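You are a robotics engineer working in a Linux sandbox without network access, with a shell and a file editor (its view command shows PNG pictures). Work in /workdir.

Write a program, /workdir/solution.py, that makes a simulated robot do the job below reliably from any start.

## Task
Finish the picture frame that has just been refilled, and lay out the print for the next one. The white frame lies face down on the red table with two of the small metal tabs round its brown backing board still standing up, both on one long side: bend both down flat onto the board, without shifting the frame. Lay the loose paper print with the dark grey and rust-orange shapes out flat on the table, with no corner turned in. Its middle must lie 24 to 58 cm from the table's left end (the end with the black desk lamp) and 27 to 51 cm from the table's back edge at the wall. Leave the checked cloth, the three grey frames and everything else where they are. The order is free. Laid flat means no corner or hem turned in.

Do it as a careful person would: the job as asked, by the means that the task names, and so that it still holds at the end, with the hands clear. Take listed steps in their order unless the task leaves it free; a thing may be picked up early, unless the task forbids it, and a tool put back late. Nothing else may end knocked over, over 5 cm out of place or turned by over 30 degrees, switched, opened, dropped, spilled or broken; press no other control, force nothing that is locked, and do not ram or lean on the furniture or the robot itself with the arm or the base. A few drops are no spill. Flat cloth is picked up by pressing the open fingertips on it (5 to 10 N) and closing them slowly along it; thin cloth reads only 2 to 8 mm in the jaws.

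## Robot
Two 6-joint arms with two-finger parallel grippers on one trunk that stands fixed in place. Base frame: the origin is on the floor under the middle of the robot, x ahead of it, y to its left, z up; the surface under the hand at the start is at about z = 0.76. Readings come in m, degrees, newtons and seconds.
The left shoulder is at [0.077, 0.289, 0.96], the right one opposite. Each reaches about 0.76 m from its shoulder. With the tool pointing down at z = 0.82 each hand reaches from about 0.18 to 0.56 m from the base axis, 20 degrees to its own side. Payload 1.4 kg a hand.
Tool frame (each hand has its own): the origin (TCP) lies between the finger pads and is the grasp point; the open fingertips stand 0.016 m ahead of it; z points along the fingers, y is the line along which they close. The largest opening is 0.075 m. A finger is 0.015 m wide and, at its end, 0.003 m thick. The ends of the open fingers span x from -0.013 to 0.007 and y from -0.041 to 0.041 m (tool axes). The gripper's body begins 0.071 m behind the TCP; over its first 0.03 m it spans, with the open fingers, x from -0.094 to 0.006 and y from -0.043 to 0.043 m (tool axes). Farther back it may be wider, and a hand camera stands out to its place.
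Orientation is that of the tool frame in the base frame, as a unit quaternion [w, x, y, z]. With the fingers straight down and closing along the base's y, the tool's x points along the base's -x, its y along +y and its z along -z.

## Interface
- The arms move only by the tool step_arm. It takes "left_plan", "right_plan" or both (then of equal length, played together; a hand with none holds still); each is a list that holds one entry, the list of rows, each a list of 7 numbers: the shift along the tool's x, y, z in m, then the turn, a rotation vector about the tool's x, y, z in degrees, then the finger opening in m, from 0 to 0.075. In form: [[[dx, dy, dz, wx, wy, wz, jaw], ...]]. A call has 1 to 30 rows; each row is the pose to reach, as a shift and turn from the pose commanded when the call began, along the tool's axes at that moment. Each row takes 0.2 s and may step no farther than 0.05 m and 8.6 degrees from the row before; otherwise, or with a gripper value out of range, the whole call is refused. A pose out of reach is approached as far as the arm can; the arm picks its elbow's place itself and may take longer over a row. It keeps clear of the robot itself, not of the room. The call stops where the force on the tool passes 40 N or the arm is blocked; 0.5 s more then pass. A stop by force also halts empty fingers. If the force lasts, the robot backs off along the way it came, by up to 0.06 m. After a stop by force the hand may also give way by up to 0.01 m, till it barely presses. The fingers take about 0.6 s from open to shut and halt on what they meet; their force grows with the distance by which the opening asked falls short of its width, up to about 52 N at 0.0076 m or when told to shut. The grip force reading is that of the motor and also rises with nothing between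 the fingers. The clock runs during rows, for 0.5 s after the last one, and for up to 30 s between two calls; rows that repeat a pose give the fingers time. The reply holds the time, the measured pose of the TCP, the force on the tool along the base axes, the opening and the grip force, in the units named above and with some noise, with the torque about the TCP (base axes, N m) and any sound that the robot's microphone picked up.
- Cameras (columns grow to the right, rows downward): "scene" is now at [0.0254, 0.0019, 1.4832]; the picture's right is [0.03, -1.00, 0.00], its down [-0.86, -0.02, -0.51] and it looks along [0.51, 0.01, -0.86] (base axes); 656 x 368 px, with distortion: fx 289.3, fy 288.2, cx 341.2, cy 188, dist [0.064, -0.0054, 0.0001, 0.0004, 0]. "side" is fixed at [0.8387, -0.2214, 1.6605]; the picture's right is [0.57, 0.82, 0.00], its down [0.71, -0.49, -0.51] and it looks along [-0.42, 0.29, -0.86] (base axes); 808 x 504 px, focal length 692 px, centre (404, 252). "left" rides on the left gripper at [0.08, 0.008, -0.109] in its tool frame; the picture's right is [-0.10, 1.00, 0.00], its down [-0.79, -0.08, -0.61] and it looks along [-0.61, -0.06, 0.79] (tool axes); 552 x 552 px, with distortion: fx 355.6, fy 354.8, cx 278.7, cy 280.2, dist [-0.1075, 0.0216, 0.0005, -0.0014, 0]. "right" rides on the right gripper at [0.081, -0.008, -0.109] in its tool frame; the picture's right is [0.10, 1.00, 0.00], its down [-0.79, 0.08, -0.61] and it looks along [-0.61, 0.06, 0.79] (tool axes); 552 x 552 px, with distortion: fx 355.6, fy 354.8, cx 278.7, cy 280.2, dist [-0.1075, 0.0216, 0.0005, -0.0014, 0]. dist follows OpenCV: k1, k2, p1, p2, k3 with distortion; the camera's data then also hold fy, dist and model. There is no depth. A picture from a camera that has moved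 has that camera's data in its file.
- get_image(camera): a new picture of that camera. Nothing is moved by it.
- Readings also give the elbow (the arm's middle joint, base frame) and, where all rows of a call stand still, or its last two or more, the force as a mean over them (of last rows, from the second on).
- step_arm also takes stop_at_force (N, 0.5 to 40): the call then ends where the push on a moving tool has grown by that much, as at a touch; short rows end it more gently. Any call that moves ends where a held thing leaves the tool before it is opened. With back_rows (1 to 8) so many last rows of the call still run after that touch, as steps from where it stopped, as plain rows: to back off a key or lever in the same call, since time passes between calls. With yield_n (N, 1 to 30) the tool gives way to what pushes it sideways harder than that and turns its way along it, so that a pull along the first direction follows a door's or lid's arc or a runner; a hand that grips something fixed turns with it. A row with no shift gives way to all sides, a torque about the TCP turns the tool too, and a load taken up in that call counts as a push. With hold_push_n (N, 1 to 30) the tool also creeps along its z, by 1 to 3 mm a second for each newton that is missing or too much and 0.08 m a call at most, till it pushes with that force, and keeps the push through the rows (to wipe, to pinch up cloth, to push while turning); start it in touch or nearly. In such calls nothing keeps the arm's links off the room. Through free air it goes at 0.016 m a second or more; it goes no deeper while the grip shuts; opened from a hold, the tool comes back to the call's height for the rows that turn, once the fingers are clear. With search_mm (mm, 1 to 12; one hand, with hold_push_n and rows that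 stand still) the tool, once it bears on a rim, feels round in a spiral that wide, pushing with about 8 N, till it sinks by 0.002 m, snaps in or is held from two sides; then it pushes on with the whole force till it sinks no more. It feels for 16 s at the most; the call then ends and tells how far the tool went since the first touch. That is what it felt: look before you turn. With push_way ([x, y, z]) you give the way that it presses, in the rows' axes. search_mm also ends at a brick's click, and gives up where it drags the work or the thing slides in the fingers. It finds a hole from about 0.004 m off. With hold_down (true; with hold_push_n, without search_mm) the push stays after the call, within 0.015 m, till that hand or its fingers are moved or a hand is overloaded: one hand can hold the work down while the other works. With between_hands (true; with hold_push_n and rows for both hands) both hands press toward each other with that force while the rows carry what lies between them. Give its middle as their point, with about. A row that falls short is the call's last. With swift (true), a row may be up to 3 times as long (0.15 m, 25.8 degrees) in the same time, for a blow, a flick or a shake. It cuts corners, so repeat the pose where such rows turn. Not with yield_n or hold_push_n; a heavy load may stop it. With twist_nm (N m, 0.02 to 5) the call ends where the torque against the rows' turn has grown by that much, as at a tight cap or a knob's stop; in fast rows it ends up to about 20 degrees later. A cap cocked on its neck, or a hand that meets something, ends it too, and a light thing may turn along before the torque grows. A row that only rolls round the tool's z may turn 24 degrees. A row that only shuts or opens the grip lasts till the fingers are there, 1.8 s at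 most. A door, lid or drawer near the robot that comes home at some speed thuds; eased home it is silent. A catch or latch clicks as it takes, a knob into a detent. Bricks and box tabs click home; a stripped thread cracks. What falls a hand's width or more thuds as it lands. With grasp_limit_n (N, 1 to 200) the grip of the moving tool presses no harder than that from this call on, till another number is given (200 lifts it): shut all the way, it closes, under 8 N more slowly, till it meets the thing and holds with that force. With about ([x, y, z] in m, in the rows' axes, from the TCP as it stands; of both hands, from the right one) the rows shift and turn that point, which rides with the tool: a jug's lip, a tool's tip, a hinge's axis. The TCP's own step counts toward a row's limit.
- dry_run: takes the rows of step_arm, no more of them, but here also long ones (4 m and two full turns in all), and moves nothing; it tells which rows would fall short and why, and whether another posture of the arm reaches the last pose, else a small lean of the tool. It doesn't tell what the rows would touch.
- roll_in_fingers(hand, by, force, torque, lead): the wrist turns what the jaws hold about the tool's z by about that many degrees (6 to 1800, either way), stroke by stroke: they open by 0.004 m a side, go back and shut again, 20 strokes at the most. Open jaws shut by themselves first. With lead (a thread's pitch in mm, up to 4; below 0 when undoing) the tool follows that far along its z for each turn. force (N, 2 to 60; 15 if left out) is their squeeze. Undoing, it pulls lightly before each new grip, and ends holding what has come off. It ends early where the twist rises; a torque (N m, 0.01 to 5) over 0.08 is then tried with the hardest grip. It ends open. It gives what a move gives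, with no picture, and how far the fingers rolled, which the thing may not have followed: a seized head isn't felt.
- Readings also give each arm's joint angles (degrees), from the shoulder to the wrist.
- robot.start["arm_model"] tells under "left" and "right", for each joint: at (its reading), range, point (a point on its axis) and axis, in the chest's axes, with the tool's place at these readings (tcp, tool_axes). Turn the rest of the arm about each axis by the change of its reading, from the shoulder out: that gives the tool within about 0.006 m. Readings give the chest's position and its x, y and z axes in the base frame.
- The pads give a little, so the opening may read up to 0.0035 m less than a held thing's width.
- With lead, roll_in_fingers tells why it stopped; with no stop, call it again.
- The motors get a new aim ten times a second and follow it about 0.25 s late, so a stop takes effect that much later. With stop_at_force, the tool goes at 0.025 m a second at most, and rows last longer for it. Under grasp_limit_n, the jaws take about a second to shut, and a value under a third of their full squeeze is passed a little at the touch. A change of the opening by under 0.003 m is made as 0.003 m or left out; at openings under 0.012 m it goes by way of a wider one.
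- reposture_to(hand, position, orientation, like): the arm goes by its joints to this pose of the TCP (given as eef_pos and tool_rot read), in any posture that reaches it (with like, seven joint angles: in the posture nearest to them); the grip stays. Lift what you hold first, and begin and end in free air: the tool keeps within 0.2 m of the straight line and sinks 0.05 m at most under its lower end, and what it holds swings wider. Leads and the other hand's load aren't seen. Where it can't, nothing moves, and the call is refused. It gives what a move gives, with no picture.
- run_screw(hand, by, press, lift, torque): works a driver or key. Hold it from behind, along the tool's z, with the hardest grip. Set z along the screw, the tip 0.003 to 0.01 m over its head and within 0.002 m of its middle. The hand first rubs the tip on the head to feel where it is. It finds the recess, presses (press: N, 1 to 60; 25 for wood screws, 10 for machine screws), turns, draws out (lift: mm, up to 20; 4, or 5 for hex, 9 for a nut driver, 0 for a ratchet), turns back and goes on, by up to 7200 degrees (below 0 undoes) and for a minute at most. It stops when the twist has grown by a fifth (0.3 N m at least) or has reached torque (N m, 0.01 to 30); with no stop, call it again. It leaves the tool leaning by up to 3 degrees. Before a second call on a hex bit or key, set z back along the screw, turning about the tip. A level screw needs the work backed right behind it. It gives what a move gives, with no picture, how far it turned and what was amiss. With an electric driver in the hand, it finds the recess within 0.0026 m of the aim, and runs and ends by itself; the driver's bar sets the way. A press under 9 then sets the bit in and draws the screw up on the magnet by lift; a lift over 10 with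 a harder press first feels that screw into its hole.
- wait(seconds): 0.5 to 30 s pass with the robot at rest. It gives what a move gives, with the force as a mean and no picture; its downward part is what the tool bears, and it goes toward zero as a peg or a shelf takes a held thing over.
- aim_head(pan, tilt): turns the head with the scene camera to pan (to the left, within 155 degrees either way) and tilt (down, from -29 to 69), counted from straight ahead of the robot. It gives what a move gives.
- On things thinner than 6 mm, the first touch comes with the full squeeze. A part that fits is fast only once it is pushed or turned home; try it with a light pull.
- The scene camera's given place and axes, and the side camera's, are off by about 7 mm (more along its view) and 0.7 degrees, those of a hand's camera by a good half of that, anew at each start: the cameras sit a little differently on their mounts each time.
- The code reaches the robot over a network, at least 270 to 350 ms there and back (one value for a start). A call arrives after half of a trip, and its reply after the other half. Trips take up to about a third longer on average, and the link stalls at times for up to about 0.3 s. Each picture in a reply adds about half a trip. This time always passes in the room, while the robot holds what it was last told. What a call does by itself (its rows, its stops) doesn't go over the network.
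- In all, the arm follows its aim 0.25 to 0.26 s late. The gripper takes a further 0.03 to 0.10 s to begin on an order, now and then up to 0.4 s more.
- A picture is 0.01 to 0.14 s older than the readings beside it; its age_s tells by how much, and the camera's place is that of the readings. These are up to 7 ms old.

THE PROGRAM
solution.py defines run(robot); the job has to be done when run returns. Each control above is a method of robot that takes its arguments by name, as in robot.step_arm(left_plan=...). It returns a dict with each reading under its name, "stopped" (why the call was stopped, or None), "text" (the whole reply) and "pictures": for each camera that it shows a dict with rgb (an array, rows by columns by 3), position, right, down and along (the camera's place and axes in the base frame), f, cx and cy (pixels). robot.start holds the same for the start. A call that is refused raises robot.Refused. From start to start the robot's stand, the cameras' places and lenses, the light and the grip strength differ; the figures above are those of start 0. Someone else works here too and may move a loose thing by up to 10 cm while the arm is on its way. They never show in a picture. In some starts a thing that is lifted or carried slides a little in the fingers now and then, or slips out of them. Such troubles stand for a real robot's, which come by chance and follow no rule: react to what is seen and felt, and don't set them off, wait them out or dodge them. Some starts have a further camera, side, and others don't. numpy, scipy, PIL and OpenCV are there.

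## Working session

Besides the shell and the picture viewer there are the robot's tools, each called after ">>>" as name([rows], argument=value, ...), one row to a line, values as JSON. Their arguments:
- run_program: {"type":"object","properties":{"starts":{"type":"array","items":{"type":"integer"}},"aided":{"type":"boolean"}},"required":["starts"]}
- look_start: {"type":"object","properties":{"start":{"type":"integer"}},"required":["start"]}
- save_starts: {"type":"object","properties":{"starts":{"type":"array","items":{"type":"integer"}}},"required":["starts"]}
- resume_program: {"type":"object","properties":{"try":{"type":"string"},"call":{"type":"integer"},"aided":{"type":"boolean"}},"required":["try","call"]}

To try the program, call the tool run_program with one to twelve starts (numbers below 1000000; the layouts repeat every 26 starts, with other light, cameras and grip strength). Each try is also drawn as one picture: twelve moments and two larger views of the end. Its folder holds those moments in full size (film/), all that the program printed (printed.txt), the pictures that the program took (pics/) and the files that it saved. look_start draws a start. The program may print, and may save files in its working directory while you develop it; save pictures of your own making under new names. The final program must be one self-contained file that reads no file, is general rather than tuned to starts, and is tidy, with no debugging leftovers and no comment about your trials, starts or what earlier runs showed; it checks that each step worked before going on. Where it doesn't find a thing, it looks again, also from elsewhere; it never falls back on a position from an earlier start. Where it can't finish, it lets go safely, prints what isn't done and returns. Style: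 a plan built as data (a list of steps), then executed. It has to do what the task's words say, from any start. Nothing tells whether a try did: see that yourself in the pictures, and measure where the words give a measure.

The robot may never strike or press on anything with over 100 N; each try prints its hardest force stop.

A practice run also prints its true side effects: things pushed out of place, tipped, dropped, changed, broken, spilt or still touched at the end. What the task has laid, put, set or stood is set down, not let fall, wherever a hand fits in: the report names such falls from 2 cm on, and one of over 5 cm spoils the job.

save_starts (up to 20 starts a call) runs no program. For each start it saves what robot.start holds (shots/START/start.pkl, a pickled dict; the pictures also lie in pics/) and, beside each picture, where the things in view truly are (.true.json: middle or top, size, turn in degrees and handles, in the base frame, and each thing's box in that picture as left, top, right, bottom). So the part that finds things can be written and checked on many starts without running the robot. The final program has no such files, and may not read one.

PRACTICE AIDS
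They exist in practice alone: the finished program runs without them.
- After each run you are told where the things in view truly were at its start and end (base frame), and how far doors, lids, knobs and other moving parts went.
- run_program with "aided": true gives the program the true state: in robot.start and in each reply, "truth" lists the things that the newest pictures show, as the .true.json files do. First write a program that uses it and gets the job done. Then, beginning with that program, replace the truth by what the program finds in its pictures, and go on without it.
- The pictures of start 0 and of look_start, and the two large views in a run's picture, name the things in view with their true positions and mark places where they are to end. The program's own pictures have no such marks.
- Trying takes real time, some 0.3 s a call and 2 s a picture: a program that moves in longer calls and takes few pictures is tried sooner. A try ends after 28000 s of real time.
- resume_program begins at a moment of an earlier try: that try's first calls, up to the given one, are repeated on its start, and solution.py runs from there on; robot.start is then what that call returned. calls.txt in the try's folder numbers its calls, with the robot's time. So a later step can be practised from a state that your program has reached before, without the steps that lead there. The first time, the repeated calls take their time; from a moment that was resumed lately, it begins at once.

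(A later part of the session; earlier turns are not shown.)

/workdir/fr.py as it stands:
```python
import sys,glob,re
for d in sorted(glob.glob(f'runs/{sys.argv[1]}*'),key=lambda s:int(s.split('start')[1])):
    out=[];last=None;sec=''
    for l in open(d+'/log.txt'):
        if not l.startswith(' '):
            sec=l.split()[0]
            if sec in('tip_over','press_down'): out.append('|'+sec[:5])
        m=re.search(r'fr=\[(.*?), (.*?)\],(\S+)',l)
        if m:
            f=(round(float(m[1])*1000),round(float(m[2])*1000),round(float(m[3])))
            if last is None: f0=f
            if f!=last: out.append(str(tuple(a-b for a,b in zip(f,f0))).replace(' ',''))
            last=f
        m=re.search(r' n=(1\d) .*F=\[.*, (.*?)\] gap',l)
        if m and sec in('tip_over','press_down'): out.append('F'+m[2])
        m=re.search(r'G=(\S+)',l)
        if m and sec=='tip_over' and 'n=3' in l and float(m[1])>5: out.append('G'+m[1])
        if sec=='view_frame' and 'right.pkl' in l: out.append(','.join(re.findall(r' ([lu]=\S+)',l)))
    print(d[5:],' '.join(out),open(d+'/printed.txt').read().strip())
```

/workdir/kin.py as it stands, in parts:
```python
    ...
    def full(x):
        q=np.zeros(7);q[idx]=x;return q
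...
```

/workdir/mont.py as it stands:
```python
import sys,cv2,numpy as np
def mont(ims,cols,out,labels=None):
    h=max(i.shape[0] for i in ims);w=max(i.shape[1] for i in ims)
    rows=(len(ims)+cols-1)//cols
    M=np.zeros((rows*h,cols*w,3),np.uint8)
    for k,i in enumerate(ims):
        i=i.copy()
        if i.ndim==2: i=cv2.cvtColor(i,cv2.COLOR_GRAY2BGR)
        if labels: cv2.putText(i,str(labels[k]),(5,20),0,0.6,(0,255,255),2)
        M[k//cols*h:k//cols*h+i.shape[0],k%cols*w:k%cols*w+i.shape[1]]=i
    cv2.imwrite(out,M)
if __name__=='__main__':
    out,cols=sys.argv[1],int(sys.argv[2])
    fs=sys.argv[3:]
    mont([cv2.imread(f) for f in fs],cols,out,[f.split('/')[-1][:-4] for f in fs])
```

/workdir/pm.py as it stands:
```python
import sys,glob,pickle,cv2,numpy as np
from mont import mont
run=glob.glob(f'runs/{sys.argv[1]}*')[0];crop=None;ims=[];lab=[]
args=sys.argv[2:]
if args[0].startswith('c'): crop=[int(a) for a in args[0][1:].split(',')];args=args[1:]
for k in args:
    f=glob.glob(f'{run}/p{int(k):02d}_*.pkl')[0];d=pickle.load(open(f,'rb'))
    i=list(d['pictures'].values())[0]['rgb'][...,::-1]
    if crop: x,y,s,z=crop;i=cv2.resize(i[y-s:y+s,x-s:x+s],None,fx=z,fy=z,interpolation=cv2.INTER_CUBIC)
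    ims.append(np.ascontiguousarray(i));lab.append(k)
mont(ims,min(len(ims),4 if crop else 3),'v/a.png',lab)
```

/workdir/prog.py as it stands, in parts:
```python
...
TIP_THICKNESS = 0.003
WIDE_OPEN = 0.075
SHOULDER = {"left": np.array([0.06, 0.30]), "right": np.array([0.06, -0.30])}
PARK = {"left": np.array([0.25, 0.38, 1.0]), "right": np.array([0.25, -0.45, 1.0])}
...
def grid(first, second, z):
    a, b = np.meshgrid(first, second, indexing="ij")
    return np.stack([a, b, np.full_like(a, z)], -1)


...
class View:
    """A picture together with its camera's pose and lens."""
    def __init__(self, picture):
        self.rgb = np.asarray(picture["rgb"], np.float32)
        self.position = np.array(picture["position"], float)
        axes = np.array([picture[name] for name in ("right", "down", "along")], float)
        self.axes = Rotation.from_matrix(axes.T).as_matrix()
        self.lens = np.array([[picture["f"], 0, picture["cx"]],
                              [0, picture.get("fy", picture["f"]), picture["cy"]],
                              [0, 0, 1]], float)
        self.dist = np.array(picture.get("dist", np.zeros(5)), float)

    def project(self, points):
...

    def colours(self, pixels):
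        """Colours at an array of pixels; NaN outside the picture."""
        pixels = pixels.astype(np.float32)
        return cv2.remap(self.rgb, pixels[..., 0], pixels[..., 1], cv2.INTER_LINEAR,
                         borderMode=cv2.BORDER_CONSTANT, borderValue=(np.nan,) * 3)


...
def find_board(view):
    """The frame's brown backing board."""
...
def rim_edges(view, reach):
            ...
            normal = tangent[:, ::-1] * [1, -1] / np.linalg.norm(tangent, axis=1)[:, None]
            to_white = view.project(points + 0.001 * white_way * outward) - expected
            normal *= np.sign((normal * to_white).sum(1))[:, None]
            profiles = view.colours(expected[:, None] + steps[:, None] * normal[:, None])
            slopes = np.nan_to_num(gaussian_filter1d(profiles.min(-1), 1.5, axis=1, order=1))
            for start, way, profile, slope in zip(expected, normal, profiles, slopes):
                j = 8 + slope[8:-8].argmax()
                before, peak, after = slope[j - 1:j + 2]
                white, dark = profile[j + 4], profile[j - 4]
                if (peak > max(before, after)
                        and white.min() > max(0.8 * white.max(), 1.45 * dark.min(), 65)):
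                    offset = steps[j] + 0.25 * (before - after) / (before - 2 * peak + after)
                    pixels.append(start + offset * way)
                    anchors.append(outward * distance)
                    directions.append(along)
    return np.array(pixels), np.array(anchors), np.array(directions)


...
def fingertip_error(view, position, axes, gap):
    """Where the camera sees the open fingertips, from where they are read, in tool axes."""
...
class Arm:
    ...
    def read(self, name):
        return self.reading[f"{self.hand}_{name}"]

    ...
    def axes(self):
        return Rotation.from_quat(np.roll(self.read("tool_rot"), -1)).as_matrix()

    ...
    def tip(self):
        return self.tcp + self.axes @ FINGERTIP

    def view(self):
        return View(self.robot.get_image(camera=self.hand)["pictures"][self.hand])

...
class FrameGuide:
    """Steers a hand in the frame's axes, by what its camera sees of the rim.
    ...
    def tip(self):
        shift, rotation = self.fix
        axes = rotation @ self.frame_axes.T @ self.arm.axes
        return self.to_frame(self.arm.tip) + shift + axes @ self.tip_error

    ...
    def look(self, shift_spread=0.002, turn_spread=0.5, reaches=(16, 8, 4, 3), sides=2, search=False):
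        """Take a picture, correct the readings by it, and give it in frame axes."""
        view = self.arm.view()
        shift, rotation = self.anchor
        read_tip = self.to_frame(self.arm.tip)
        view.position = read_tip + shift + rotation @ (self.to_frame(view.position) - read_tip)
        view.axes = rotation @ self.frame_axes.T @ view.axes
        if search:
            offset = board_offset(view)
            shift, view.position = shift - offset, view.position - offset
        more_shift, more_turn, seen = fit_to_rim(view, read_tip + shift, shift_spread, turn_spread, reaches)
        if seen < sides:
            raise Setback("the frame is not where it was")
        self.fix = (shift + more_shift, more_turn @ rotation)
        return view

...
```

>>> run_program(starts=[0,2,3,4,5], aided=true)

```text
start 0: the program ran to its end; ended at 90 s after 66 calls; force stops 0; side effects: none; picture: runs/015_start0/film.png
truly, at the start (base frame, m): rust abstract print middle [0.711, 0.019, 0.761], its own corners [[0.567, 0.131, 0.761], [0.557, -0.079, 0.761], [0.854, -0.092, 0.761], [0.864, 0.118, 0.761]], 100% lying open; near left table part top [0.615, 0.32, 0.76], turned -90.0 degrees; white frame bottom tab middle [0.306, -0.34, 0.772], turned to -0.0 degrees (shut 0.0, open 92.0); white frame backing board middle [0.45, -0.34, 0.77], turned -90.0 degrees; white frame pane middle [0.45, -0.34, 0.768], turned -90.0 degrees; white picture frame middle [0.45, -0.34, 0.768], turned -90.0 degrees; white frame lower right tab middle [0.375, -0.44, 0.772], turned to -0.0 degrees (shut 0.0, open 92.0); white frame hanger ring middle [0.567, -0.34, 0.773], turned to -0.0 degrees (shut 0.0, open 165.0); right table drawer middle [0.447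, -0.183, 0.671], slid to 0.0 (shut 0.0, open 0.34); white frame upper right tab middle [0.525, -0.44, 0.772], turned to -0.0 degrees (shut 0.0, open 92.0); checked cloth middle [0.599, -0.132, 0.766], its own corners [[0.664, -0.178, 0.765], [0.681, -0.206, 0.763], [0.686, -0.2, 0.761], [0.602, -0.121, 0.77]], 26% lying open; left table drawer middle [0.447, 0.39, 0.671], slid to 0.0 (shut 0.0, open 0.34)
truly, at the end (base frame, m): rust abstract print middle [0.711, 0.019, 0.761], its own corners [[0.567, 0.131, 0.761], [0.557, -0.079, 0.761], [0.854, -0.092, 0.761], [0.864, 0.118, 0.761]], 100% lying open; near left table part top [0.615, 0.32, 0.76], turned -90.0 degrees; white frame upper left tab middle [0.526, -0.237, 0.772], turned to -0.0 degrees (shut 0.0, open 92.0); white frame hanger ring middle [0.566, -0.337, 0.773], turned to -0.0 degrees (shut 0.0, open 165.0); white frame backing board middle [0.449, -0.335, 0.77], turned -91.0 degrees; white picture frame middle [0.449, -0.336, 0.768], turned -91.0 degrees; white frame top tab middle [0.592, -0.384, 0.772], turned to -0.0 degrees (shut 0.0, open 92.0); white frame upper right tab middle [0.522, -0.438, 0.772], turned to -0.0 degrees (shut 0.0, open 92.0); white frame lower right tab middle [0.372, -0.435, 0.772], turned to -0.0 degrees (shut 0.0, open 92.0); checked cloth middle [0.599, -0.132, 0.766], its own corners [[0.664, -0.178, 0.765], [0.681, -0.206, 0.763], [0.686, -0.2, 0.761], [0.602, -0.121, 0.77]], 26% lying open; right table drawer middle [0.447, -0.183, 0.671], slid to 0.0 (shut 0.0, open 0.34); left table drawer middle [0.447, 0.39, 0.671], slid to 0.0 (shut 0.0, open 0.34); spray bottle middle [0.53, 0.65, 0.895], turned -80.0 degrees; dry-wipe marker middle [0.576, 0.546, 0.769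], turned -108.0 degrees
truly, parts that move: white frame bottom tab turns from 0 (shut) to 92 (open) degrees: -0 at the start, -0 to -0 on the way, -0 at the end; white frame lower right tab turns from 0 (shut) to 92 (open) degrees: -0 at the start, -0 to -0 on the way, -0 at the end; white frame hanger ring turns from 0 (shut) to 165 (open) degrees: -0 at the start, -0 to -0 on the way, -0 at the end; right table drawer slides from 0 (shut) to 340 (open) mm: 0 at the start, 0 to 0 on the way, 0 at the end; white frame upper right tab turns from 0 (shut) to 92 (open) degrees: -0 at the start, -0 to -0 on the way, -0 at the end; left table drawer slides from 0 (shut) to 340 (open) mm: 0 at the start, 0 to 0 on the way, 0 at the end; spray bottle trigger turns from 0 (shut) to 20 (open) degrees: -0 at the start, -0 to -0 on the way, -0 at the end; white frame lower left tab turns from 0 (shut) to 92 (open) degrees: 90 at the start, -0 to 90 on the way, -0 at the end

start 2: the program ran to its end; ended at 94 s after 72 calls; force stops 0; side effects: none; picture: runs/015_start2/film.png
truly, at the start (base frame, m): rust abstract print middle [0.661, -0.031, 0.761], its own corners [[0.517, 0.081, 0.761], [0.507, -0.129, 0.761], [0.804, -0.142, 0.761], [0.814, 0.068, 0.761]], 100% lying open; near left table part top [0.565, 0.27, 0.76], turned -90.0 degrees; white frame upper left tab middle [0.475, -0.284, 0.779], turned to 90.0 degrees (shut 0.0, open 92.0); white frame backing board middle [0.4, -0.39, 0.77], turned -90.0 degrees; white frame pane middle [0.4, -0.39, 0.768], turned -90.0 degrees; white picture frame middle [0.4, -0.39, 0.768], turned -90.0 degrees; white frame bottom tab middle [0.256, -0.39, 0.772], turned to -0.0 degrees (shut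 0.0, open 92.0); white frame lower right tab middle [0.325, -0.49, 0.772], turned to -0.0 degrees (shut 0.0, open 92.0); white frame upper right tab middle [0.475, -0.49, 0.772], turned to -0.0 degrees (shut 0.0, open 92.0); checked cloth middle [0.549, -0.182, 0.766], its own corners [[0.614, -0.228, 0.765], [0.631, -0.256, 0.763], [0.636, -0.25, 0.761], [0.552, -0.171, 0.77]], 26% lying open; right table drawer middle [0.397, -0.233, 0.671], slid to 0.0 (shut 0.0, open 0.34)
truly, at the end (base frame, m): rust abstract print middle [0.661, -0.031, 0.761], its own corners [[0.517, 0.081, 0.761], [0.507, -0.129, 0.761], [0.804, -0.142, 0.761], [0.814, 0.068, 0.761]], 100% lying open; near left table part top [0.565, 0.27, 0.76], turned -90.0 degrees; white frame upper left tab middle [0.482, -0.28, 0.772], turned to -0.0 degrees (shut 0.0, open 92.0); white frame hanger ring middle [0.519, -0.382, 0.773], turned to -0.0 degrees (shut 0.0, open 165.0); white frame backing board middle [0.402, -0.377, 0.77], turned -93.0 degrees; white picture frame middle [0.402, -0.377, 0.768], turned -93.0 degrees; white frame top tab middle [0.544, -0.429, 0.772], turned to -0.0 degrees (shut 0.0, open 92.0); white frame upper right tab middle [0.473, -0.481, 0.772], turned to -0.0 degrees (shut 0.0, open 92.0); checked cloth middle [0.549, -0.182, 0.766], its own corners [[0.614, -0.228, 0.765], [0.631, -0.256, 0.763], [0.636, -0.25, 0.761], [0.552, -0.171, 0.77]], 26% lying open; right table drawer middle [0.397, -0.233, 0.671], slid to 0.0 (shut 0.0, open 0.34); spray bottle middle [0.48, 0.6, 0.895], turned -80.0 degrees; dry-wipe marker middle [0.526, 0.496, 0.769], turned -108.0 degrees; marker cap middle [0.575, 0.48, 0.769], turned -108.0 degrees; mansion picture frame middle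 [0.916, -0.261, 0.919], turned 90.0 degrees; mansion frame pane middle [0.916, -0.261, 0.918], turned 90.0 degrees; mansion photo middle [0.917, -0.261, 0.917], its own corners [[0.892, -0.156, 0.771], [0.892, -0.366, 0.771], [0.941, -0.366, 1.063], [0.941, -0.156, 1.063]], 20% lying open
truly, parts that move: white frame upper left tab turns from 0 (shut) to 92 (open) degrees: 90 at the start, -0 to 90 on the way, -0 at the end; white frame bottom tab turns from 0 (shut) to 92 (open) degrees: -0 at the start, -0 to -0 on the way, -0 at the end; white frame lower right tab turns from 0 (shut) to 92 (open) degrees: -0 at the start, -0 to -0 on the way, -0 at the end; white frame upper right tab turns from 0 (shut) to 92 (open) degrees: -0 at the start, -0 to -0 on the way, -0 at the end; right table drawer slides from 0 (shut) to 340 (open) mm: 0 at the start, 0 to 0 on the way, 0 at the end; spray bottle trigger turns from 0 (shut) to 20 (open) degrees: -0 at the start, -0 to -0 on the way, -0 at the end; white frame lower left tab turns from 0 (shut) to 92 (open) degrees: 90 at the start, -0 to 90.4 on the way, -0 at the end; white frame hanger ring turns from 0 (shut) to 165 (open) degrees: -0 at the start, -0 to -0 on the way, -0 at the end

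start 3: the program ran to its end; ended at 120 s after 90 calls; force stops 0; side effects: none; picture: runs/015_start3/film.png
truly, at the start (base frame, m): rust abstract print middle [0.711, 0.019, 0.761], its own corners [[0.567, 0.131, 0.761], [0.557, -0.079, 0.761], [0.854, -0.092, 0.761], [0.864, 0.118, 0.761]], 100% lying open; near left table part top [0.615, 0.32, 0.76], turned -90.0 degrees; white frame lower left tab middle [0.375, -0.234, 0.779], turned to 90.0 degrees (shut 0.0, open 92.0); white frame bottom tab middle [0.306, -0.34, 0.772], turned to -0.0 degrees (shut 0.0, open 92.0); white frame backing board middle [0.45, -0.34, 0.77], turned -90.0 degrees; white picture frame middle [0.45, -0.34, 0.768], turned -90.0 degrees; white frame lower right tab middle [0.375, -0.44, 0.772], turned to -0.0 degrees (shut 0.0, open 92.0); right table drawer middle [0.447, -0.183, 0.671], slid to 0.0 (shut 0.0, open 0.34); checked cloth middle [0.599, -0.132, 0.766], its own corners [[0.664, -0.178, 0.765], [0.681, -0.206, 0.763], [0.686, -0.2, 0.761], [0.602, -0.121, 0.77]], 26% lying open; white frame upper right tab middle [0.525, -0.44, 0.772], turned to -0.0 degrees (shut 0.0, open 92.0)
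truly, at the end (base frame, m): rust abstract print middle [0.711, 0.019, 0.761], its own corners [[0.567, 0.131, 0.761], [0.557, -0.079, 0.761], [0.854, -0.092, 0.761], [0.864, 0.118, 0.761]], 100% lying open; near left table part top [0.615, 0.32, 0.76], turned -90.0 degrees; white frame upper left tab middle [0.524, -0.24, 0.777], turned to 42.8 degrees (shut 0.0, open 92.0); white frame lower left tab middle [0.374, -0.241, 0.776], turned to 38.5 degrees (shut 0.0, open 92.0); white frame hanger ring middle [0.566, -0.342, 0.773], turned to -0.0 degrees (shut 0.0, open 165.0); white frame backing board middle [0.449, -0.342, 0.77], turned -90.0 degrees; white picture frame middle [0.449, -0.342, 0.768], turned -90.0 degrees; white frame top tab middle [0.594, -0.387, 0.772], turned to -0.0 degrees (shut 0.0, open 92.0); white frame upper right tab middle [0.524, -0.442, 0.772], turned to -0.0 degrees (shut 0.0, open 92.0); checked cloth middle [0.599, -0.132, 0.766], its own corners [[0.664, -0.178, 0.765], [0.681, -0.206, 0.763], [0.686, -0.2, 0.761], [0.602, -0.121, 0.77]], 26% lying open; right table drawer middle [0.447, -0.183, 0.671], slid to 0.0 (shut 0.0, open 0.34); left table drawer middle [0.447, 0.39, 0.671], slid to 0.0 (shut 0.0, open 0.34); spray bottle middle [0.53, 0.65, 0.895], turned -80.0 degrees; dry-wipe marker middle [0.576, 0.546, 0.769], turned -108.0 degrees
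truly, parts that move: white frame lower left tab turns from 0 (shut) to 92 (open) degrees: 90 at the start, 38.5 to 90 on the way, 38.5 at the end; white frame bottom tab turns from 0 (shut) to 92 (open) degrees: -0 at the start, -0 to -0 on the way, -0 at the end; white frame lower right tab turns from 0 (shut) to 92 (open) degrees: -0 at the start, -0 to -0 on the way, -0 at the end; right table drawer slides from 0 (shut) to 340 (open) mm: 0 at the start, 0 to 0 on the way, 0 at the end; white frame upper right tab turns from 0 (shut) to 92 (open) degrees: -0 at the start, -0 to -0 on the way, -0 at the end; left table drawer slides from 0 (shut) to 340 (open) mm: 0 at the start, 0 to 0 on the way, 0 at the end; spray bottle trigger turns from 0 (shut) to 20 (open) degrees: -0 at the start, -0 to -0 on the way, -0 at the end; white frame top tab turns from 0 (shut) to 92 (open) degrees: -0 at the start, -0 to -0 on the way, -0 at the end
bend the second tab flat: the right hand does not reach [ 0.52 -0.34  0.86]

start 4: the program ran to its end; ended at 87 s after 66 calls; force stops 0; side effects: none; picture: runs/015_start4/film.png
truly, at the start (base frame, m): rust abstract print middle [0.611, -0.031, 0.761], its own corners [[0.467, 0.081, 0.761], [0.457, -0.129, 0.761], [0.754, -0.142, 0.761], [0.764, 0.068, 0.761]], 100% lying open; near left table part top [0.515, 0.27, 0.76], turned -90.0 degrees; white frame upper left tab middle [0.425, -0.284, 0.779], turned to 90.0 degrees (shut 0.0, open 92.0); white frame backing board middle [0.35, -0.39, 0.77], turned -90.0 degrees; white frame pane middle [0.35, -0.39, 0.768], turned -90.0 degrees; white picture frame middle [0.35, -0.39, 0.768], turned -90.0 degrees; white frame hanger ring middle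 [0.467, -0.39, 0.773], turned to -0.0 degrees (shut 0.0, open 165.0); checked cloth middle [0.499, -0.182, 0.766], its own corners [[0.564, -0.228, 0.765], [0.581, -0.256, 0.763], [0.586, -0.25, 0.761], [0.502, -0.171, 0.77]], 26% lying open; white frame bottom tab middle [0.206, -0.39, 0.772], turned to -0.0 degrees (shut 0.0, open 92.0); white frame top tab middle [0.494, -0.435, 0.772], turned to -0.0 degrees (shut 0.0, open 92.0); white frame upper right tab middle [0.425, -0.49, 0.772], turned to -0.0 degrees (shut 0.0, open 92.0)
truly, at the end (base frame, m): rust abstract print middle [0.611, -0.031, 0.761], its own corners [[0.467, 0.081, 0.761], [0.457, -0.129, 0.761], [0.754, -0.142, 0.761], [0.764, 0.068, 0.761]], 100% lying open; near left table part top [0.515, 0.27, 0.76], turned -90.0 degrees; white frame upper left tab middle [0.424, -0.291, 0.772], turned to -0.0 degrees (shut 0.0, open 92.0); white frame hanger ring middle [0.464, -0.39, 0.773], turned to -0.0 degrees (shut 0.0, open 165.0); white frame backing board middle [0.347, -0.389, 0.77], turned -90.0 degrees; white picture frame middle [0.348, -0.39, 0.768], turned -91.0 degrees; white frame top tab middle [0.491, -0.437, 0.772], turned to -0.0 degrees (shut 0.0, open 92.0); white frame upper right tab middle [0.421, -0.491, 0.772], turned to -0.0 degrees (shut 0.0, open 92.0); white frame bottom tab middle [0.203, -0.388, 0.772], turned to -0.0 degrees (shut 0.0, open 92.0); checked cloth middle [0.499, -0.182, 0.766], its own corners [[0.564, -0.228, 0.765], [0.581, -0.256, 0.763], [0.586, -0.25, 0.761], [0.502, -0.171, 0.77]], 26% lying open; spray bottle middle [0.43, 0.6, 0.895], turned -80.0 degrees; dry-wipe marker middle [0.476, 0.496, 0.769], turned -108.0 degrees; marker cap middle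 [0.525, 0.48, 0.769], turned -108.0 degrees; tumbler middle [0.58, 0.51, 0.806], turned -90.0 degrees
truly, parts that move: white frame upper left tab turns from 0 (shut) to 92 (open) degrees: 90 at the start, -0 to 90 on the way, -0 at the end; white frame hanger ring turns from 0 (shut) to 165 (open) degrees: -0 at the start, -0 to -0 on the way, -0 at the end; white frame bottom tab turns from 0 (shut) to 92 (open) degrees: -0 at the start, -0 to -0 on the way, -0 at the end; white frame top tab turns from 0 (shut) to 92 (open) degrees: -0 at the start, -0 to -0 on the way, -0 at the end; white frame upper right tab turns from 0 (shut) to 92 (open) degrees: -0 at the start, -0 to -0 on the way, -0 at the end; spray bottle trigger turns from 0 (shut) to 20 (open) degrees: -0 at the start, -0 to -0 on the way, -0 at the end; white frame lower left tab turns from 0 (shut) to 92 (open) degrees: 90 at the start, -0 to 90 on the way, -0 at the end; white frame lower right tab turns from 0 (shut) to 92 (open) degrees: -0 at the start, -0 to -0 on the way, -0 at the end

start 5: the program ran to its end; ended at 83 s after 64 calls; force stops 0; side effects: none; picture: runs/015_start5/film.png
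truly, at the start (base frame, m): rust abstract print middle [0.661, -0.031, 0.761], its own corners [[0.517, 0.081, 0.761], [0.507, -0.129, 0.761], [0.804, -0.142, 0.761], [0.814, 0.068, 0.761]], 100% lying open; near left table part top [0.565, 0.27, 0.76], turned -90.0 degrees; white frame upper left tab middle [0.475, -0.284, 0.779], turned to 90.0 degrees (shut 0.0, open 92.0); white frame bottom tab middle [0.256, -0.39, 0.772], turned to -0.0 degrees (shut 0.0, open 92.0); white frame backing board middle [0.4, -0.39, 0.77], turned -90.0 degrees; white frame pane middle [0.4, -0.39, 0.768], turned -90.0 degrees; white picture frame middle [0.4, -0.39, 0.768], turned -90.0 degrees; white frame lower right tab middle [0.325, -0.49, 0.772], turned to -0.0 degrees (shut 0.0, open 92.0); right table drawer middle [0.397, -0.233, 0.671], slid to 0.0 (shut 0.0, open 0.34); checked cloth middle [0.549, -0.182, 0.766], its own corners [[0.614, -0.228, 0.765], [0.631, -0.256, 0.763], [0.636, -0.25, 0.761], [0.552, -0.171, 0.77]], 26% lying open; white frame upper right tab middle [0.475, -0.49, 0.772], turned to -0.0 degrees (shut 0.0, open 92.0); left table drawer middle [0.397, 0.34, 0.671], slid to 0.0 (shut 0.0, open 0.34)
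truly, at the end (base frame, m): rust abstract print middle [0.661, -0.031, 0.761], its own corners [[0.517, 0.081, 0.761], [0.507, -0.129, 0.761], [0.804, -0.142, 0.761], [0.814, 0.068, 0.761]], 100% lying open; near left table part top [0.565, 0.27, 0.76], turned -90.0 degrees; white frame upper left tab middle [0.474, -0.29, 0.772], turned to -0.0 degrees (shut 0.0, open 92.0); white frame hanger ring middle [0.514, -0.39, 0.773], turned to -0.0 degrees (shut 0.0, open 165.0); white frame backing board middle [0.397, -0.39, 0.77], turned -90.0 degrees; white frame pane middle [0.399, -0.39, 0.768], turned -90.0 degrees; white picture frame middle [0.399, -0.39, 0.768], turned -90.0 degrees; white frame top tab middle [0.543, -0.436, 0.772], turned to -0.0 degrees (shut 0.0, open 92.0); white frame upper right tab middle [0.473, -0.491, 0.772], turned to -0.0 degrees (shut 0.0, open 92.0); checked cloth middle [0.549, -0.182, 0.766], its own corners [[0.614, -0.228, 0.765], [0.631, -0.256, 0.763], [0.636, -0.25, 0.761], [0.552, -0.171, 0.77]], 26% lying open; right table drawer middle [0.397, -0.233, 0.671], slid to 0.0 (shut 0.0, open 0.34); spray bottle middle [0.48, 0.6, 0.895], turned -80.0 degrees; left table drawer middle [0.397, 0.34, 0.671], slid to 0.0 (shut 0.0, open 0.34); dry-wipe marker middle [0.526, 0.496, 0.769], turned -108.0 degrees; marker cap middle [0.575, 0.48, 0.769], turned -108.0 degrees
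truly, parts that move: white frame upper left tab turns from 0 (shut) to 92 (open) degrees: 90 at the start, -0 to 90 on the way, -0 at the end; white frame bottom tab turns from 0 (shut) to 92 (open) degrees: -0 at the start, -0 to -0 on the way, -0 at the end; white frame lower right tab turns from 0 (shut) to 92 (open) degrees: -0 at the start, -0 to -0 on the way, -0 at the end; right table drawer slides from 0 (shut) to 340 (open) mm: 0 at the start, 0 to 0 on the way, 0 at the end; white frame upper right tab turns from 0 (shut) to 92 (open) degrees: -0 at the start, -0 to -0 on the way, -0 at the end; left table drawer slides from 0 (shut) to 340 (open) mm: 0 at the start, 0 to 0 on the way, 0 at the end; spray bottle trigger turns from 0 (shut) to 20 (open) degrees: -0 at the start, -0 to -0 on the way, -0 at the end; white frame lower left tab turns from 0 (shut) to 92 (open) degrees: 90 at the start, -0 to 90.2 on the way, -0 at the end
```

```bash
cd /workdir && python3 fr.py 015
```

```text
015_start0 (0,0,0) l=90.0 l=90.0 l=90.0,u=90.0 u=90.0 l=90.0 |tip_o G50.4 F8.3 (-1,5,-1) l=41.9,u=90.0 |press F15.8 l=-0.0 u=90.0 |tip_o G50.8 (-1,4,-1) F5.9 u=44.1 |press F10.9 u=-0.0 
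015_start2 (0,0,0) l=90.0,u=90.0 l=90.0,u=90.0 l=90.0,u=90.0 u=90.0 l=90.0,u=90.0 |tip_o G51.4 F5.6 (-1,4,-1) l=45.2,u=90.0 |press F15.9 l=-0.0,u=90.0 u=90.0 |tip_o G49.8 F4.9 (2,13,-3) u=49.6 |press F8.9 u=-0.0 
015_start3 (0,0,0) l=90.0 l=90.0 l=90.0,u=90.0 l=90.0,u=90.0 l=90.0 |tip_o G52.0 (0,-1,0) F8.2 l=43.4,u=90.0 |press F15.1 l=38.5,u=90.0 l=38.5,u=90.0 |tip_o G53.3 (-1,-2,0) F4.8 l=38.5 l=38.5 l=38.5,u=44.7 |tip_o G42.4 F4.5 l=38.5,u=43.2 |press F11.5 l=38.5,u=42.8 bend the second tab flat: the right hand does not reach [ 0.52 -0.34  0.86]
015_start4 (0,0,0) l=90.0,u=90.0 l=90.0,u=90.0 l=90.0,u=90.0 u=90.0 l=90.0,u=90.0 |tip_o G56.6 (0,-1,0) F11.2 (-2,2,0) l=43.3,u=90.0 |press F15.4 (-2,2,-1) l=-0.0,u=90.0 u=90.0 |tip_o G55.7 (-2,1,-1) F6.9 (-2,0,-1) u=43.5 |press F13.1 u=-0.0 
015_start5 (0,0,0) l=90.0,u=90.0 l=90.0,u=90.0 l=90.0,u=90.0 u=90.0 l=90.0,u=90.0 |tip_o G51.0 F10.1 (-1,1,0) l=43.5,u=90.0 |press F14.7 l=-0.0,u=90.0 u=90.0 |tip_o G51.3 (-1,0,0) F6.7 u=43.6 |press F12.3 u=-0.0 
```

```bash
cd /workdir && f(){ sed -E 's/ (cl|pr)=\[[^]]*\](,[0-9.]+)?//g; s/ te=.*//; /joints allow/d; s/ t=[0-9.]+//' $1; }; f runs/015_start2/log.txt | awk '/^tip_over/{p=1} /^press_down/{p=0} p' | grep -v "pkl" | cut -c1-110; echo ======; f runs/015_start3/log.txt | awk '/^press_down/{p=1} /^tip_over/{p=0} p' | cut -c1-110 | head -24
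```

```text
tip_over (Tab(u=-0.075, side=1), 0.014)
  [15] r n=4 p=(325.1 -292.4 842.4) F=[0.7, -0.3, 1.6] gap=0.014 G=0.1  
       tip=(-75.0 96.9 50.1) shift=(10.2 10.6 0.7) turn=[-0.2  2.4 -1.5]
  [17] r n=2 p=(321.6 -284.5 808.1) F=[0.7, -1.3, 1.5] gap=0.014 G=0.1  
       tip=(-78.3 103.9 15.5) shift=(10.6 9.7 0.5) turn=[-0.1  2.2 -1.5]
  [19] r n=2 p=(320.6 -281.4 808.0) F=[-2.8, -0.7, 0.5] gap=0.014 G=0.0  
       tip=(-79.3 106.8 15.6) shift=(10.7 9.5 0.7) turn=[-0.1  2.2 -1.5]
  [21] r n=2 p=(325.8 -281.8 794.4) F=[0.7, 0.0, 1.7] gap=0.014 G=0.1  
       tip=(-73.9 106.8 1.6) shift=(10.7 9.9 0.3) turn=[-0.   2.1 -1.4]
  [23] r n=3 p=(325.6 -282.1 794.2) F=[-0.2, -0.1, 2.0] gap=0.0 G=51.4  
       tip=(-74.1 112.0 2.8) shift=(10.7 15.5 1.7) turn=[ 0.1  2.3 -1.4]
  [25] r n=12 p=(321.9 -298.1 783.4) F=[-3.8, 0.5, 5.6] gap=0.0 G=51.6  
  [26] r n=3 p=(324.4 -299.1 782.5) F=[-1.5, 1.0, 4.9] gap=0.006 G=0.0  
  [27] r n=3 p=(322.7 -326.8 824.8) F=[-0.2, 1.2, -1.7] gap=0.006 G=0.2  
view_frame (-0.075,)
  [28] r n=9 p=(324.3 -390.2 874.8) F=[3.9, -2.3, -0.9] gap=0.0 G=41.6  
       tip=(-74.8 -0.4 82.2) shift=(10.3 10.9 0.6) turn=[ 0.8  2.5 -0.5]
tip_over (Tab(u=0.075, side=1), 0.014)
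  [43] r n=4 p=(467.1 -282.4 830.1) F=[6.1, 0.0, -0.7] gap=0.014 G=0.1  
       tip=(65.9 103.7 37.3) shift=(9.8 5.9 0.2) turn=[-0.2  2.4 -0.3]
  [45] r n=2 p=(473.2 -281.4 818.3) F=[-4.8, -1.0, 0.3] gap=0.014 G=0.0  
       tip=(72.3 104.1 26.0) shift=(9.9 5.1 0.7) turn=[-0.2  2.3 -0.3]
  [47] r n=2 p=(477.4 -279.2 810.1) F=[0.6, -0.7, 3.1] gap=0.014 G=0.0  
       tip=(76.9 106.1 17.3) shift=(10.2 4.9 0.3) turn=[-0.2  2.3 -0.4]
  [49] r n=2 p=(469.2 -279.4 802.7) F=[2.7, -0.1, -1.0] gap=0.014 G=0.1  
       tip=(68.2 105.6 9.8) shift=(10.0 4.7 0.1) turn=[-0.2  2.3 -0.3]
  [51] r n=2 p=(474.8 -279.2 797.9) F=[-5.3, -1.3, 0.8] gap=0.014 G=0.1  
       tip=(74.3 106.4 5.4) shift=(10.4 5.2 0.5) turn=[-0.2  2.2 -0.4]
  [53] r n=3 p=(475.1 -279.4 797.9) F=[-6.0, -1.2, 0.8] gap=0.0 G=49.8  
       tip=(74.6 106.5 5.2) shift=(10.4 5.5 0.4) turn=[-0.2  2.2 -0.4]
  [55] r n=12 p=(477.0 -295.0 787.9) F=[-0.7, -0.9, 4.9] gap=0.0 G=50.6  
  [56] r n=3 p=(477.6 -295.5 784.9) F=[-2.0, 0.7, 3.9] gap=0.006 G=1.1  
  [57] r n=3 p=(475.1 -322.4 824.0) F=[-2.7, 1.6, -0.9] gap=0.006 G=0.0  
view_frame (0.075,)
  [58] r n=9 p=(474.7 -381.5 870.0) F=[6.0, -1.2, 0.3] gap=0.0 G=41.4  
       tip=(71.8 1.4 77.5) shift=(6.8 2.4 0.6) turn=[0.5 2.7 1. ]
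======
press_down (Tab(u=-0.075, side=1), 14)
  [28] r n=4 p=(373.4 -241.8 846.3) F=[-2.3, -0.6, 1.7] gap=0.0 G=42.2  
  [29] p11_right.pkl fr=[0.45, -0.341],-90.0 l=43.4
       tip=(-74.0 99.9 53.2) shift=(-14.3 -1.5 8.1) turn=[-1.4 -1.9 -3.6]
  [30] r n=2 p=(369.8 -241.9 810.9) F=[0.0, -0.6, 0.3] gap=0.0 G=42.9  
  [31] p12_right.pkl fr=[0.45, -0.341],-90.0 l=43.4
       tip=(-77.5 99.4 17.9) shift=(-14.0 -1.9 8.2) turn=[-1.4 -1.8 -3.6]
  [32] r n=13 p=(372.6 -237.8 789.8) F=[-1.9, -0.4, 15.1] gap=0.0 G=41.8 {'hold_push_n': 14} 
  [33] p13_right.pkl fr=[0.45, -0.341],-90.0 l=38.5
       tip=(-74.8 105.1 -2.5) shift=(-14.4 -0.8 8.7) turn=[-1.2 -1.8 -3.5]
  [34] r n=4 p=(368.2 -238.6 857.2) F=[0.3, -0.5, -1.3] gap=0.0 G=43.0  
view_frame (-0.075,)
  [35] r n=5 p=(372.1 -334.5 874.5) F=[3.1, -0.3, -1.3] gap=0.0 G=42.6  
  [36] p14_right.pkl fr=[0.45, -0.341],-90.0 l=38.5 u=90.0
       tip=(-76.3 6.3 81.7) shift=(-14.7 -2.1 8.6) turn=[-1.5 -1.6 -3.6]
view_frame (0.075,)
  [37] r n=6 p=(517.6 -336.0 878.4) F=[11.8, -2.1, 2.3] gap=0.0 G=42.5  
  [38] p15_right.pkl fr=[0.45, -0.341],-90.0 l=38.5 u=90.0
       tip=(69.7 5.7 83.9) shift=(-14.3 -1.4 6.9) turn=[-1.6 -1.2 -3.5]
press_down (Tab(u=0.075, side=1), 14)
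  [78] r n=4 p=(520.4 -244.3 848.4) F=[-12.4, -1.5, -0.3] gap=0.0 G=42.2  
  [79] p31_right.pkl fr=[0.449, -0.342],-90.0 l=38.5 u=43.2
       tip=(72.3 98.9 55.1) shift=(-14.4 -2.4 7.4) turn=[-1.3 -1.4 -4. ]
  [80] r n=2 p=(523.1 -243.1 814.0) F=[-6.0, -1.7, 1.6] gap=0.0 G=42.6  
```

```bash
cd /workdir && grep -E "^\s+\[(22|24|52|54)\]" runs/015_start2/log.txt | cut -c1-60; sed -E 's/ (cl|pr)=\[[^]]*\](,[0-9.]+)?//g; s/ te=.*//; /joints allow/d; s/ t=[0-9.]+//' runs/015_start3/log.txt | grep -E "^\s+\[(4[6-9]|5[0-5])\] r" | cut -c1-100; python3 - <<'E'
import pickle
d=pickle.load(open('runs/015_start2/p09_right.pkl','rb'))
print('truth' in d['reading'], [ (t['name'],t.get('now')) for t in d['reading'].get('truth',[])][:8])
E
python3 pm.py 015_start2 9 10 20
```

```text
  [22] p09_right.pkl cl=[0.549, -0.182] fr=[0.4, -0.39],-90.
  [24] p10_right.pkl cl=[0.549, -0.182] fr=[0.4, -0.39],-90.
  [52] p22_right.pkl cl=[0.549, -0.182] fr=[0.399, -0.386],-
  [54] p23_right.pkl cl=[0.549, -0.182] fr=[0.399, -0.386],-
  [47] r n=2 p=(520.0 -237.9 792.8) F=[-1.2, 0.1, 0.7] gap=0.014 G=0.1  
  [49] r n=3 p=(519.9 -237.7 792.8) F=[-6.3, -0.3, 2.0] gap=0.0 G=53.3  
  [51] r n=12 p=(522.2 -249.9 787.7) F=[0.2, 0.1, 4.8] gap=0.0 G=52.9  
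  [52] r n=3 p=(521.3 -249.6 788.0) F=[-3.2, 0.8, 5.0] gap=0.0058 G=0.1  
  [53] r n=3 p=(517.6 -278.9 822.7) F=[-6.7, 2.5, 0.2] gap=0.0061 G=0.0  
  [54] r n=9 p=(519.8 -322.7 856.9) F=[-0.5, -0.5, -1.6] gap=0.0 G=43.2  
  [55] r n=4 p=(518.4 -328.6 859.4) F=[0.7, 0.1, -1.9] gap=0.0 G=42.2  
True [('rust abstract print', None), ('near left table part', None), ('white frame upper left tab', 90.0), ('white frame bottom tab', -0.0), ('white frame backing board', None), ('white frame pane', None), ('white picture frame', None), ('right table drawer', 0.0)]
```

View /workdir/v/a.png

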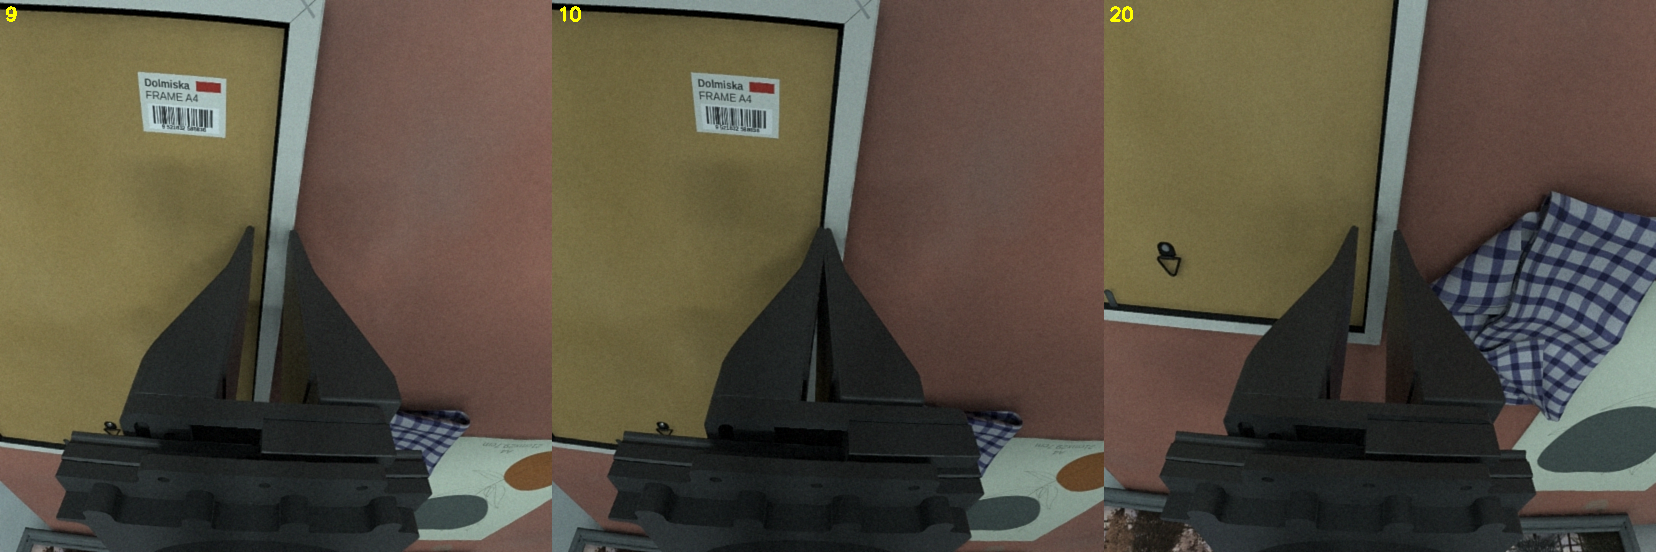

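```bash
cd /workdir && cat > replay.py <<'E'
import sys,glob,pickle,re,numpy as np,cv2,prog
from scipy.spatial.transform import Rotation as Rot
np.set_printoptions(precision=4,suppress=True,linewidth=200)
class FakeArm(prog.Arm):
    def __init__(s): s.hand='right'
    def view(s): return prog.View(s.d['pictures']['right'])
    def load(s,f): s.d=pickle.load(open(f,'rb'));s.reading=s.d['reading']
def replay(run,show=()):
    fs=sorted(glob.glob(run+'/p*.pkl'));arm=FakeArm();g=None;out=[]
    for f in fs:
        k=int(f.split('/')[-1][1:].split('_')[0])
        if 'scene' in f:
            board=prog.find_board(prog.View(pickle.load(open(f,'rb'))['pictures']['scene']));g=prog.FrameGuide(arm,board);first=True;continue
        if 'left' in f: continue
        arm.load(f)
        if first: g.look(0.04,6,(24,12,5,3),sides=4,search=True);g.anchor=g.fix;first=False;continue
        if arm.read('finger_gap')>0.07: g.tip_error=prog.fingertip_error(arm.view(),arm.tcp,arm.axes,arm.read('finger_gap'));continue
        wide=abs(g.tip[1])<0.05
        if k in show:
            re_=prog.rim_edges;log=[]
            def spy(v,r): o=re_(v,r);log.append((o,r));return o
            prog.rim_edges=spy
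        v=g.look(0.004,1,(20,10,4,3),sides=3) if wide else g.look()
        if wide: g.anchor=g.fix
        if k in show:
            prog.rim_edges=re_
            for (px,an,di),r in log[:2]:
                im=np.ascontiguousarray(v.rgb[...,::-1].astype(np.uint8))
                for p,a in zip(px,an): cv2.circle(im,tuple(np.round(p).astype(int).tolist()),1,(0,0,255) if abs(a).max() in(0.16,0.116) else (0,255,0),-1)
                out.append(im)
        yield k,wide,g,v,arm.d,out
if __name__=='__main__':
    from mont import mont
    show=[int(a) for a in sys.argv[2:]]
    for k,wide,g,v,d,out in replay(glob.glob(f'runs/{sys.argv[1]}')[0],show):
        if k in show: print(k,g.tip*1000,g.fix[0]*1000)
    mont(out,4,'v/a.png')
E
python3 replay.py 015_start2 10
```

```text
10 [-74.0988 112.0421   2.83  ] [10.7344 15.4528  1.7024]
```

View /workdir/v/a.png

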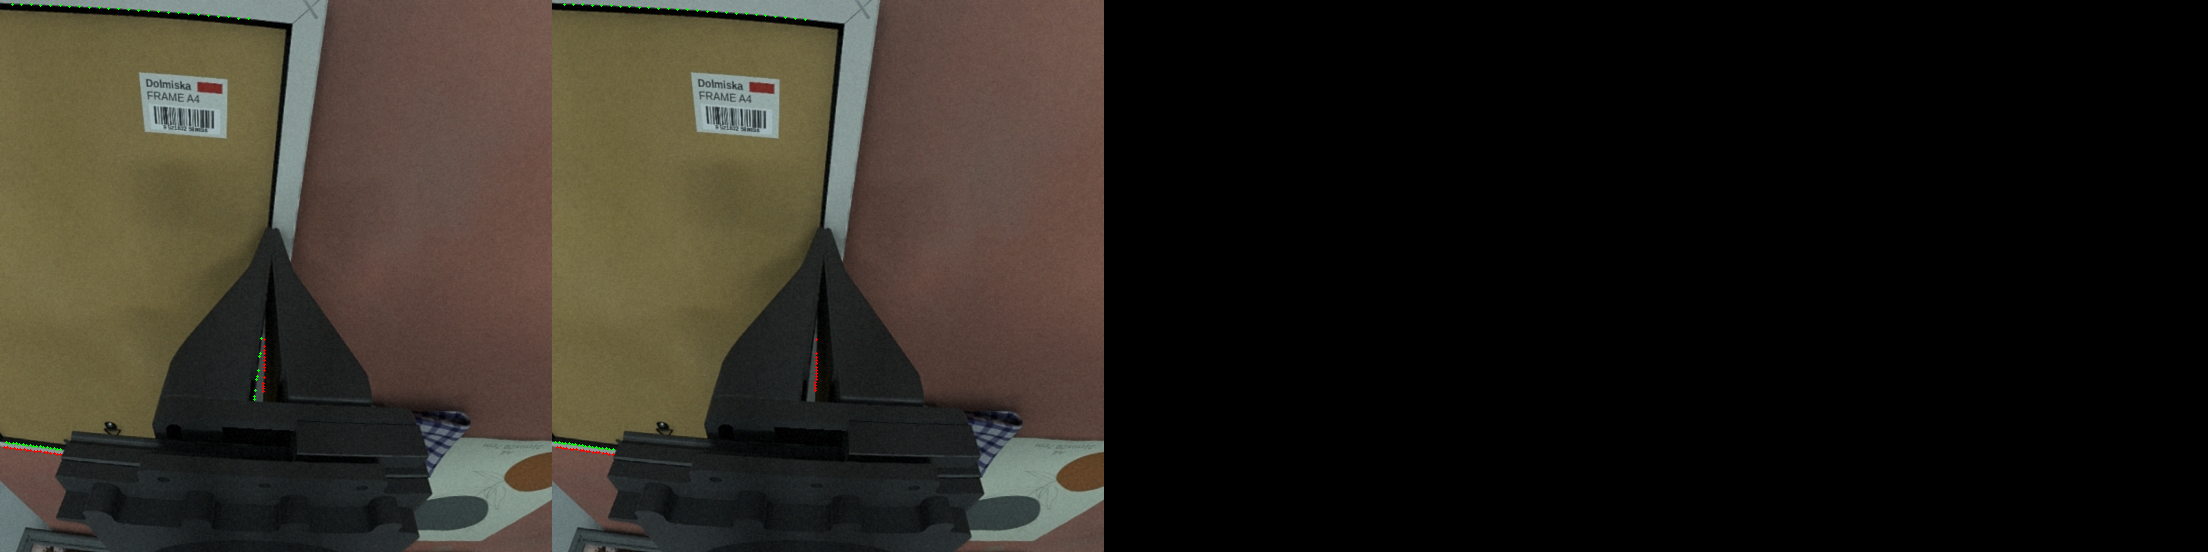

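```bash
cd /workdir && python3 - <<'E'
import pickle
d=pickle.load(open('runs/015_start2/p10_right.pkl','rb'));im=d['pictures']['right']['rgb']
print('rim',im[95:105,290:305].mean((0,1)),im[10:14,200:250].mean((0,1)))
s=open('prog.py').read()
s=s.replace('''                white, dark = profile[j + 4], profile[j - 4]
                if (peak > max(before, after)
                        and white.min() > max(0.8 * white.max(), 1.45 * dark.min(), 65)):
''','''                (red, green, blue), dark = profile[j + 4], profile[j - 4].min()
                if (peak > max(before, after) and red < 1.12 * green and blue > 0.78 * green
                        and min(red, green, blue) > max(1.45 * dark, 45)):
''')
s=s.replace('''    def colours(self, pixels):''','''    def blank(self, outline):
        """Leave out what lies within an outline of points in space."""
        corners = np.round(self.project(outline)).astype(np.int32)
        self.rgb[cv2.fillPoly(np.zeros(self.rgb.shape[:2], np.uint8), [corners], 1) > 0] = np.nan

    def colours(self, pixels):''')
s=s.replace('self.rgb = np.asarray(picture["rgb"], np.float32)','self.rgb = np.array(picture["rgb"], np.float32)')
s=s.replace('''        view = self.arm.view()
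        shift, rotation = self.anchor
''','''        view = self.arm.view()
        view.blank(self.arm.outline(self.tip_error))
        shift, rotation = self.anchor
''')
s=s.replace('''    def view(self):
        return View(self.robot''','''    def outline(self, error):
        """The hand's outline as its own camera sees it."""
        half = HAND_OUTLINE + [0, self.read("finger_gap") / 2, 0]
        return self.tcp + (np.r_[half, half[::-1] * [1, -1, 1]] + error) @ self.axes.T

    def view(self):
        return View(self.robot''')
s=s.replace('''WIDE_OPEN = 0.075
''','''HAND_OUTLINE = np.array([[0.006, 0.005, 0.021], [0.006, 0.038, -0.045], [0.006, 0.04, -0.065],
                         [0.006, 0.056, -0.066], [0.02, 0.056, -0.12]])
WIDE_OPEN = 0.075
''')
open('prog.py','w').write(s)
E
cat > t5.py <<'E'
import replay,prog,glob,numpy as np,cv2
from mont import mont
ims=[];lab=[];full=[]
for run in sorted(glob.glob('runs/015_start*')):
    if run.endswith('3'): pass
    for k,wide,g,v,d,_ in replay.replay(run):
        if run.endswith('2') and k in(3,9,10) or run.endswith('3') and k==7:
            raw=d['pictures']['right']['rgb'][...,::-1].copy();raw[np.isnan(v.rgb[...,0])]+=np.uint8([60,0,0]);full.append(raw)
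        if not wide: continue
        u=0.075 if g.tip[0]>0 else -0.075
        T=[t['now'] for t in d['truth'] if t['name']==('white frame upper left tab' if u>0 else 'white frame lower left tab')]
        P=prog.grid(np.arange(u-0.012,u+0.012,0.0002),np.arange(0.088,0.12,0.0002),prog.BOARD_Z)
        im=np.nan_to_num(v.colours(v.project(P)))[...,::-1].astype(np.uint8)
        ims.append(np.ascontiguousarray(im));lab.append(f"{run[-1]}.{k} {T[0] if T else '?'}")
mont(ims,9,'v/a.png',lab);mont(full,4,'v/r.png')
E
python3 t5.py
```

```text
rim [135.09333333 151.37333333 148.84      ] [135.38  151.655 149.395]Traceback (most recent call last):
  File "/workdir/t5.py", line 6, in <module>
    for k,wide,g,v,d,_ in replay.replay(run):
                          ~~~~~~~~~~~~~^^^^^
  File "/workdir/replay.py", line 23, in replay
    v=g.look(0.004,1,(20,10,4,3),sides=3) if wide else g.look()
      ~~~~~~^^^^^^^^^^^^^^^^^^^^^^^^^^^^^
  File "/workdir/prog.py", line 461, in look
    raise Setback("the frame is not where it was")
prog.Setback: the frame is not where it was
```

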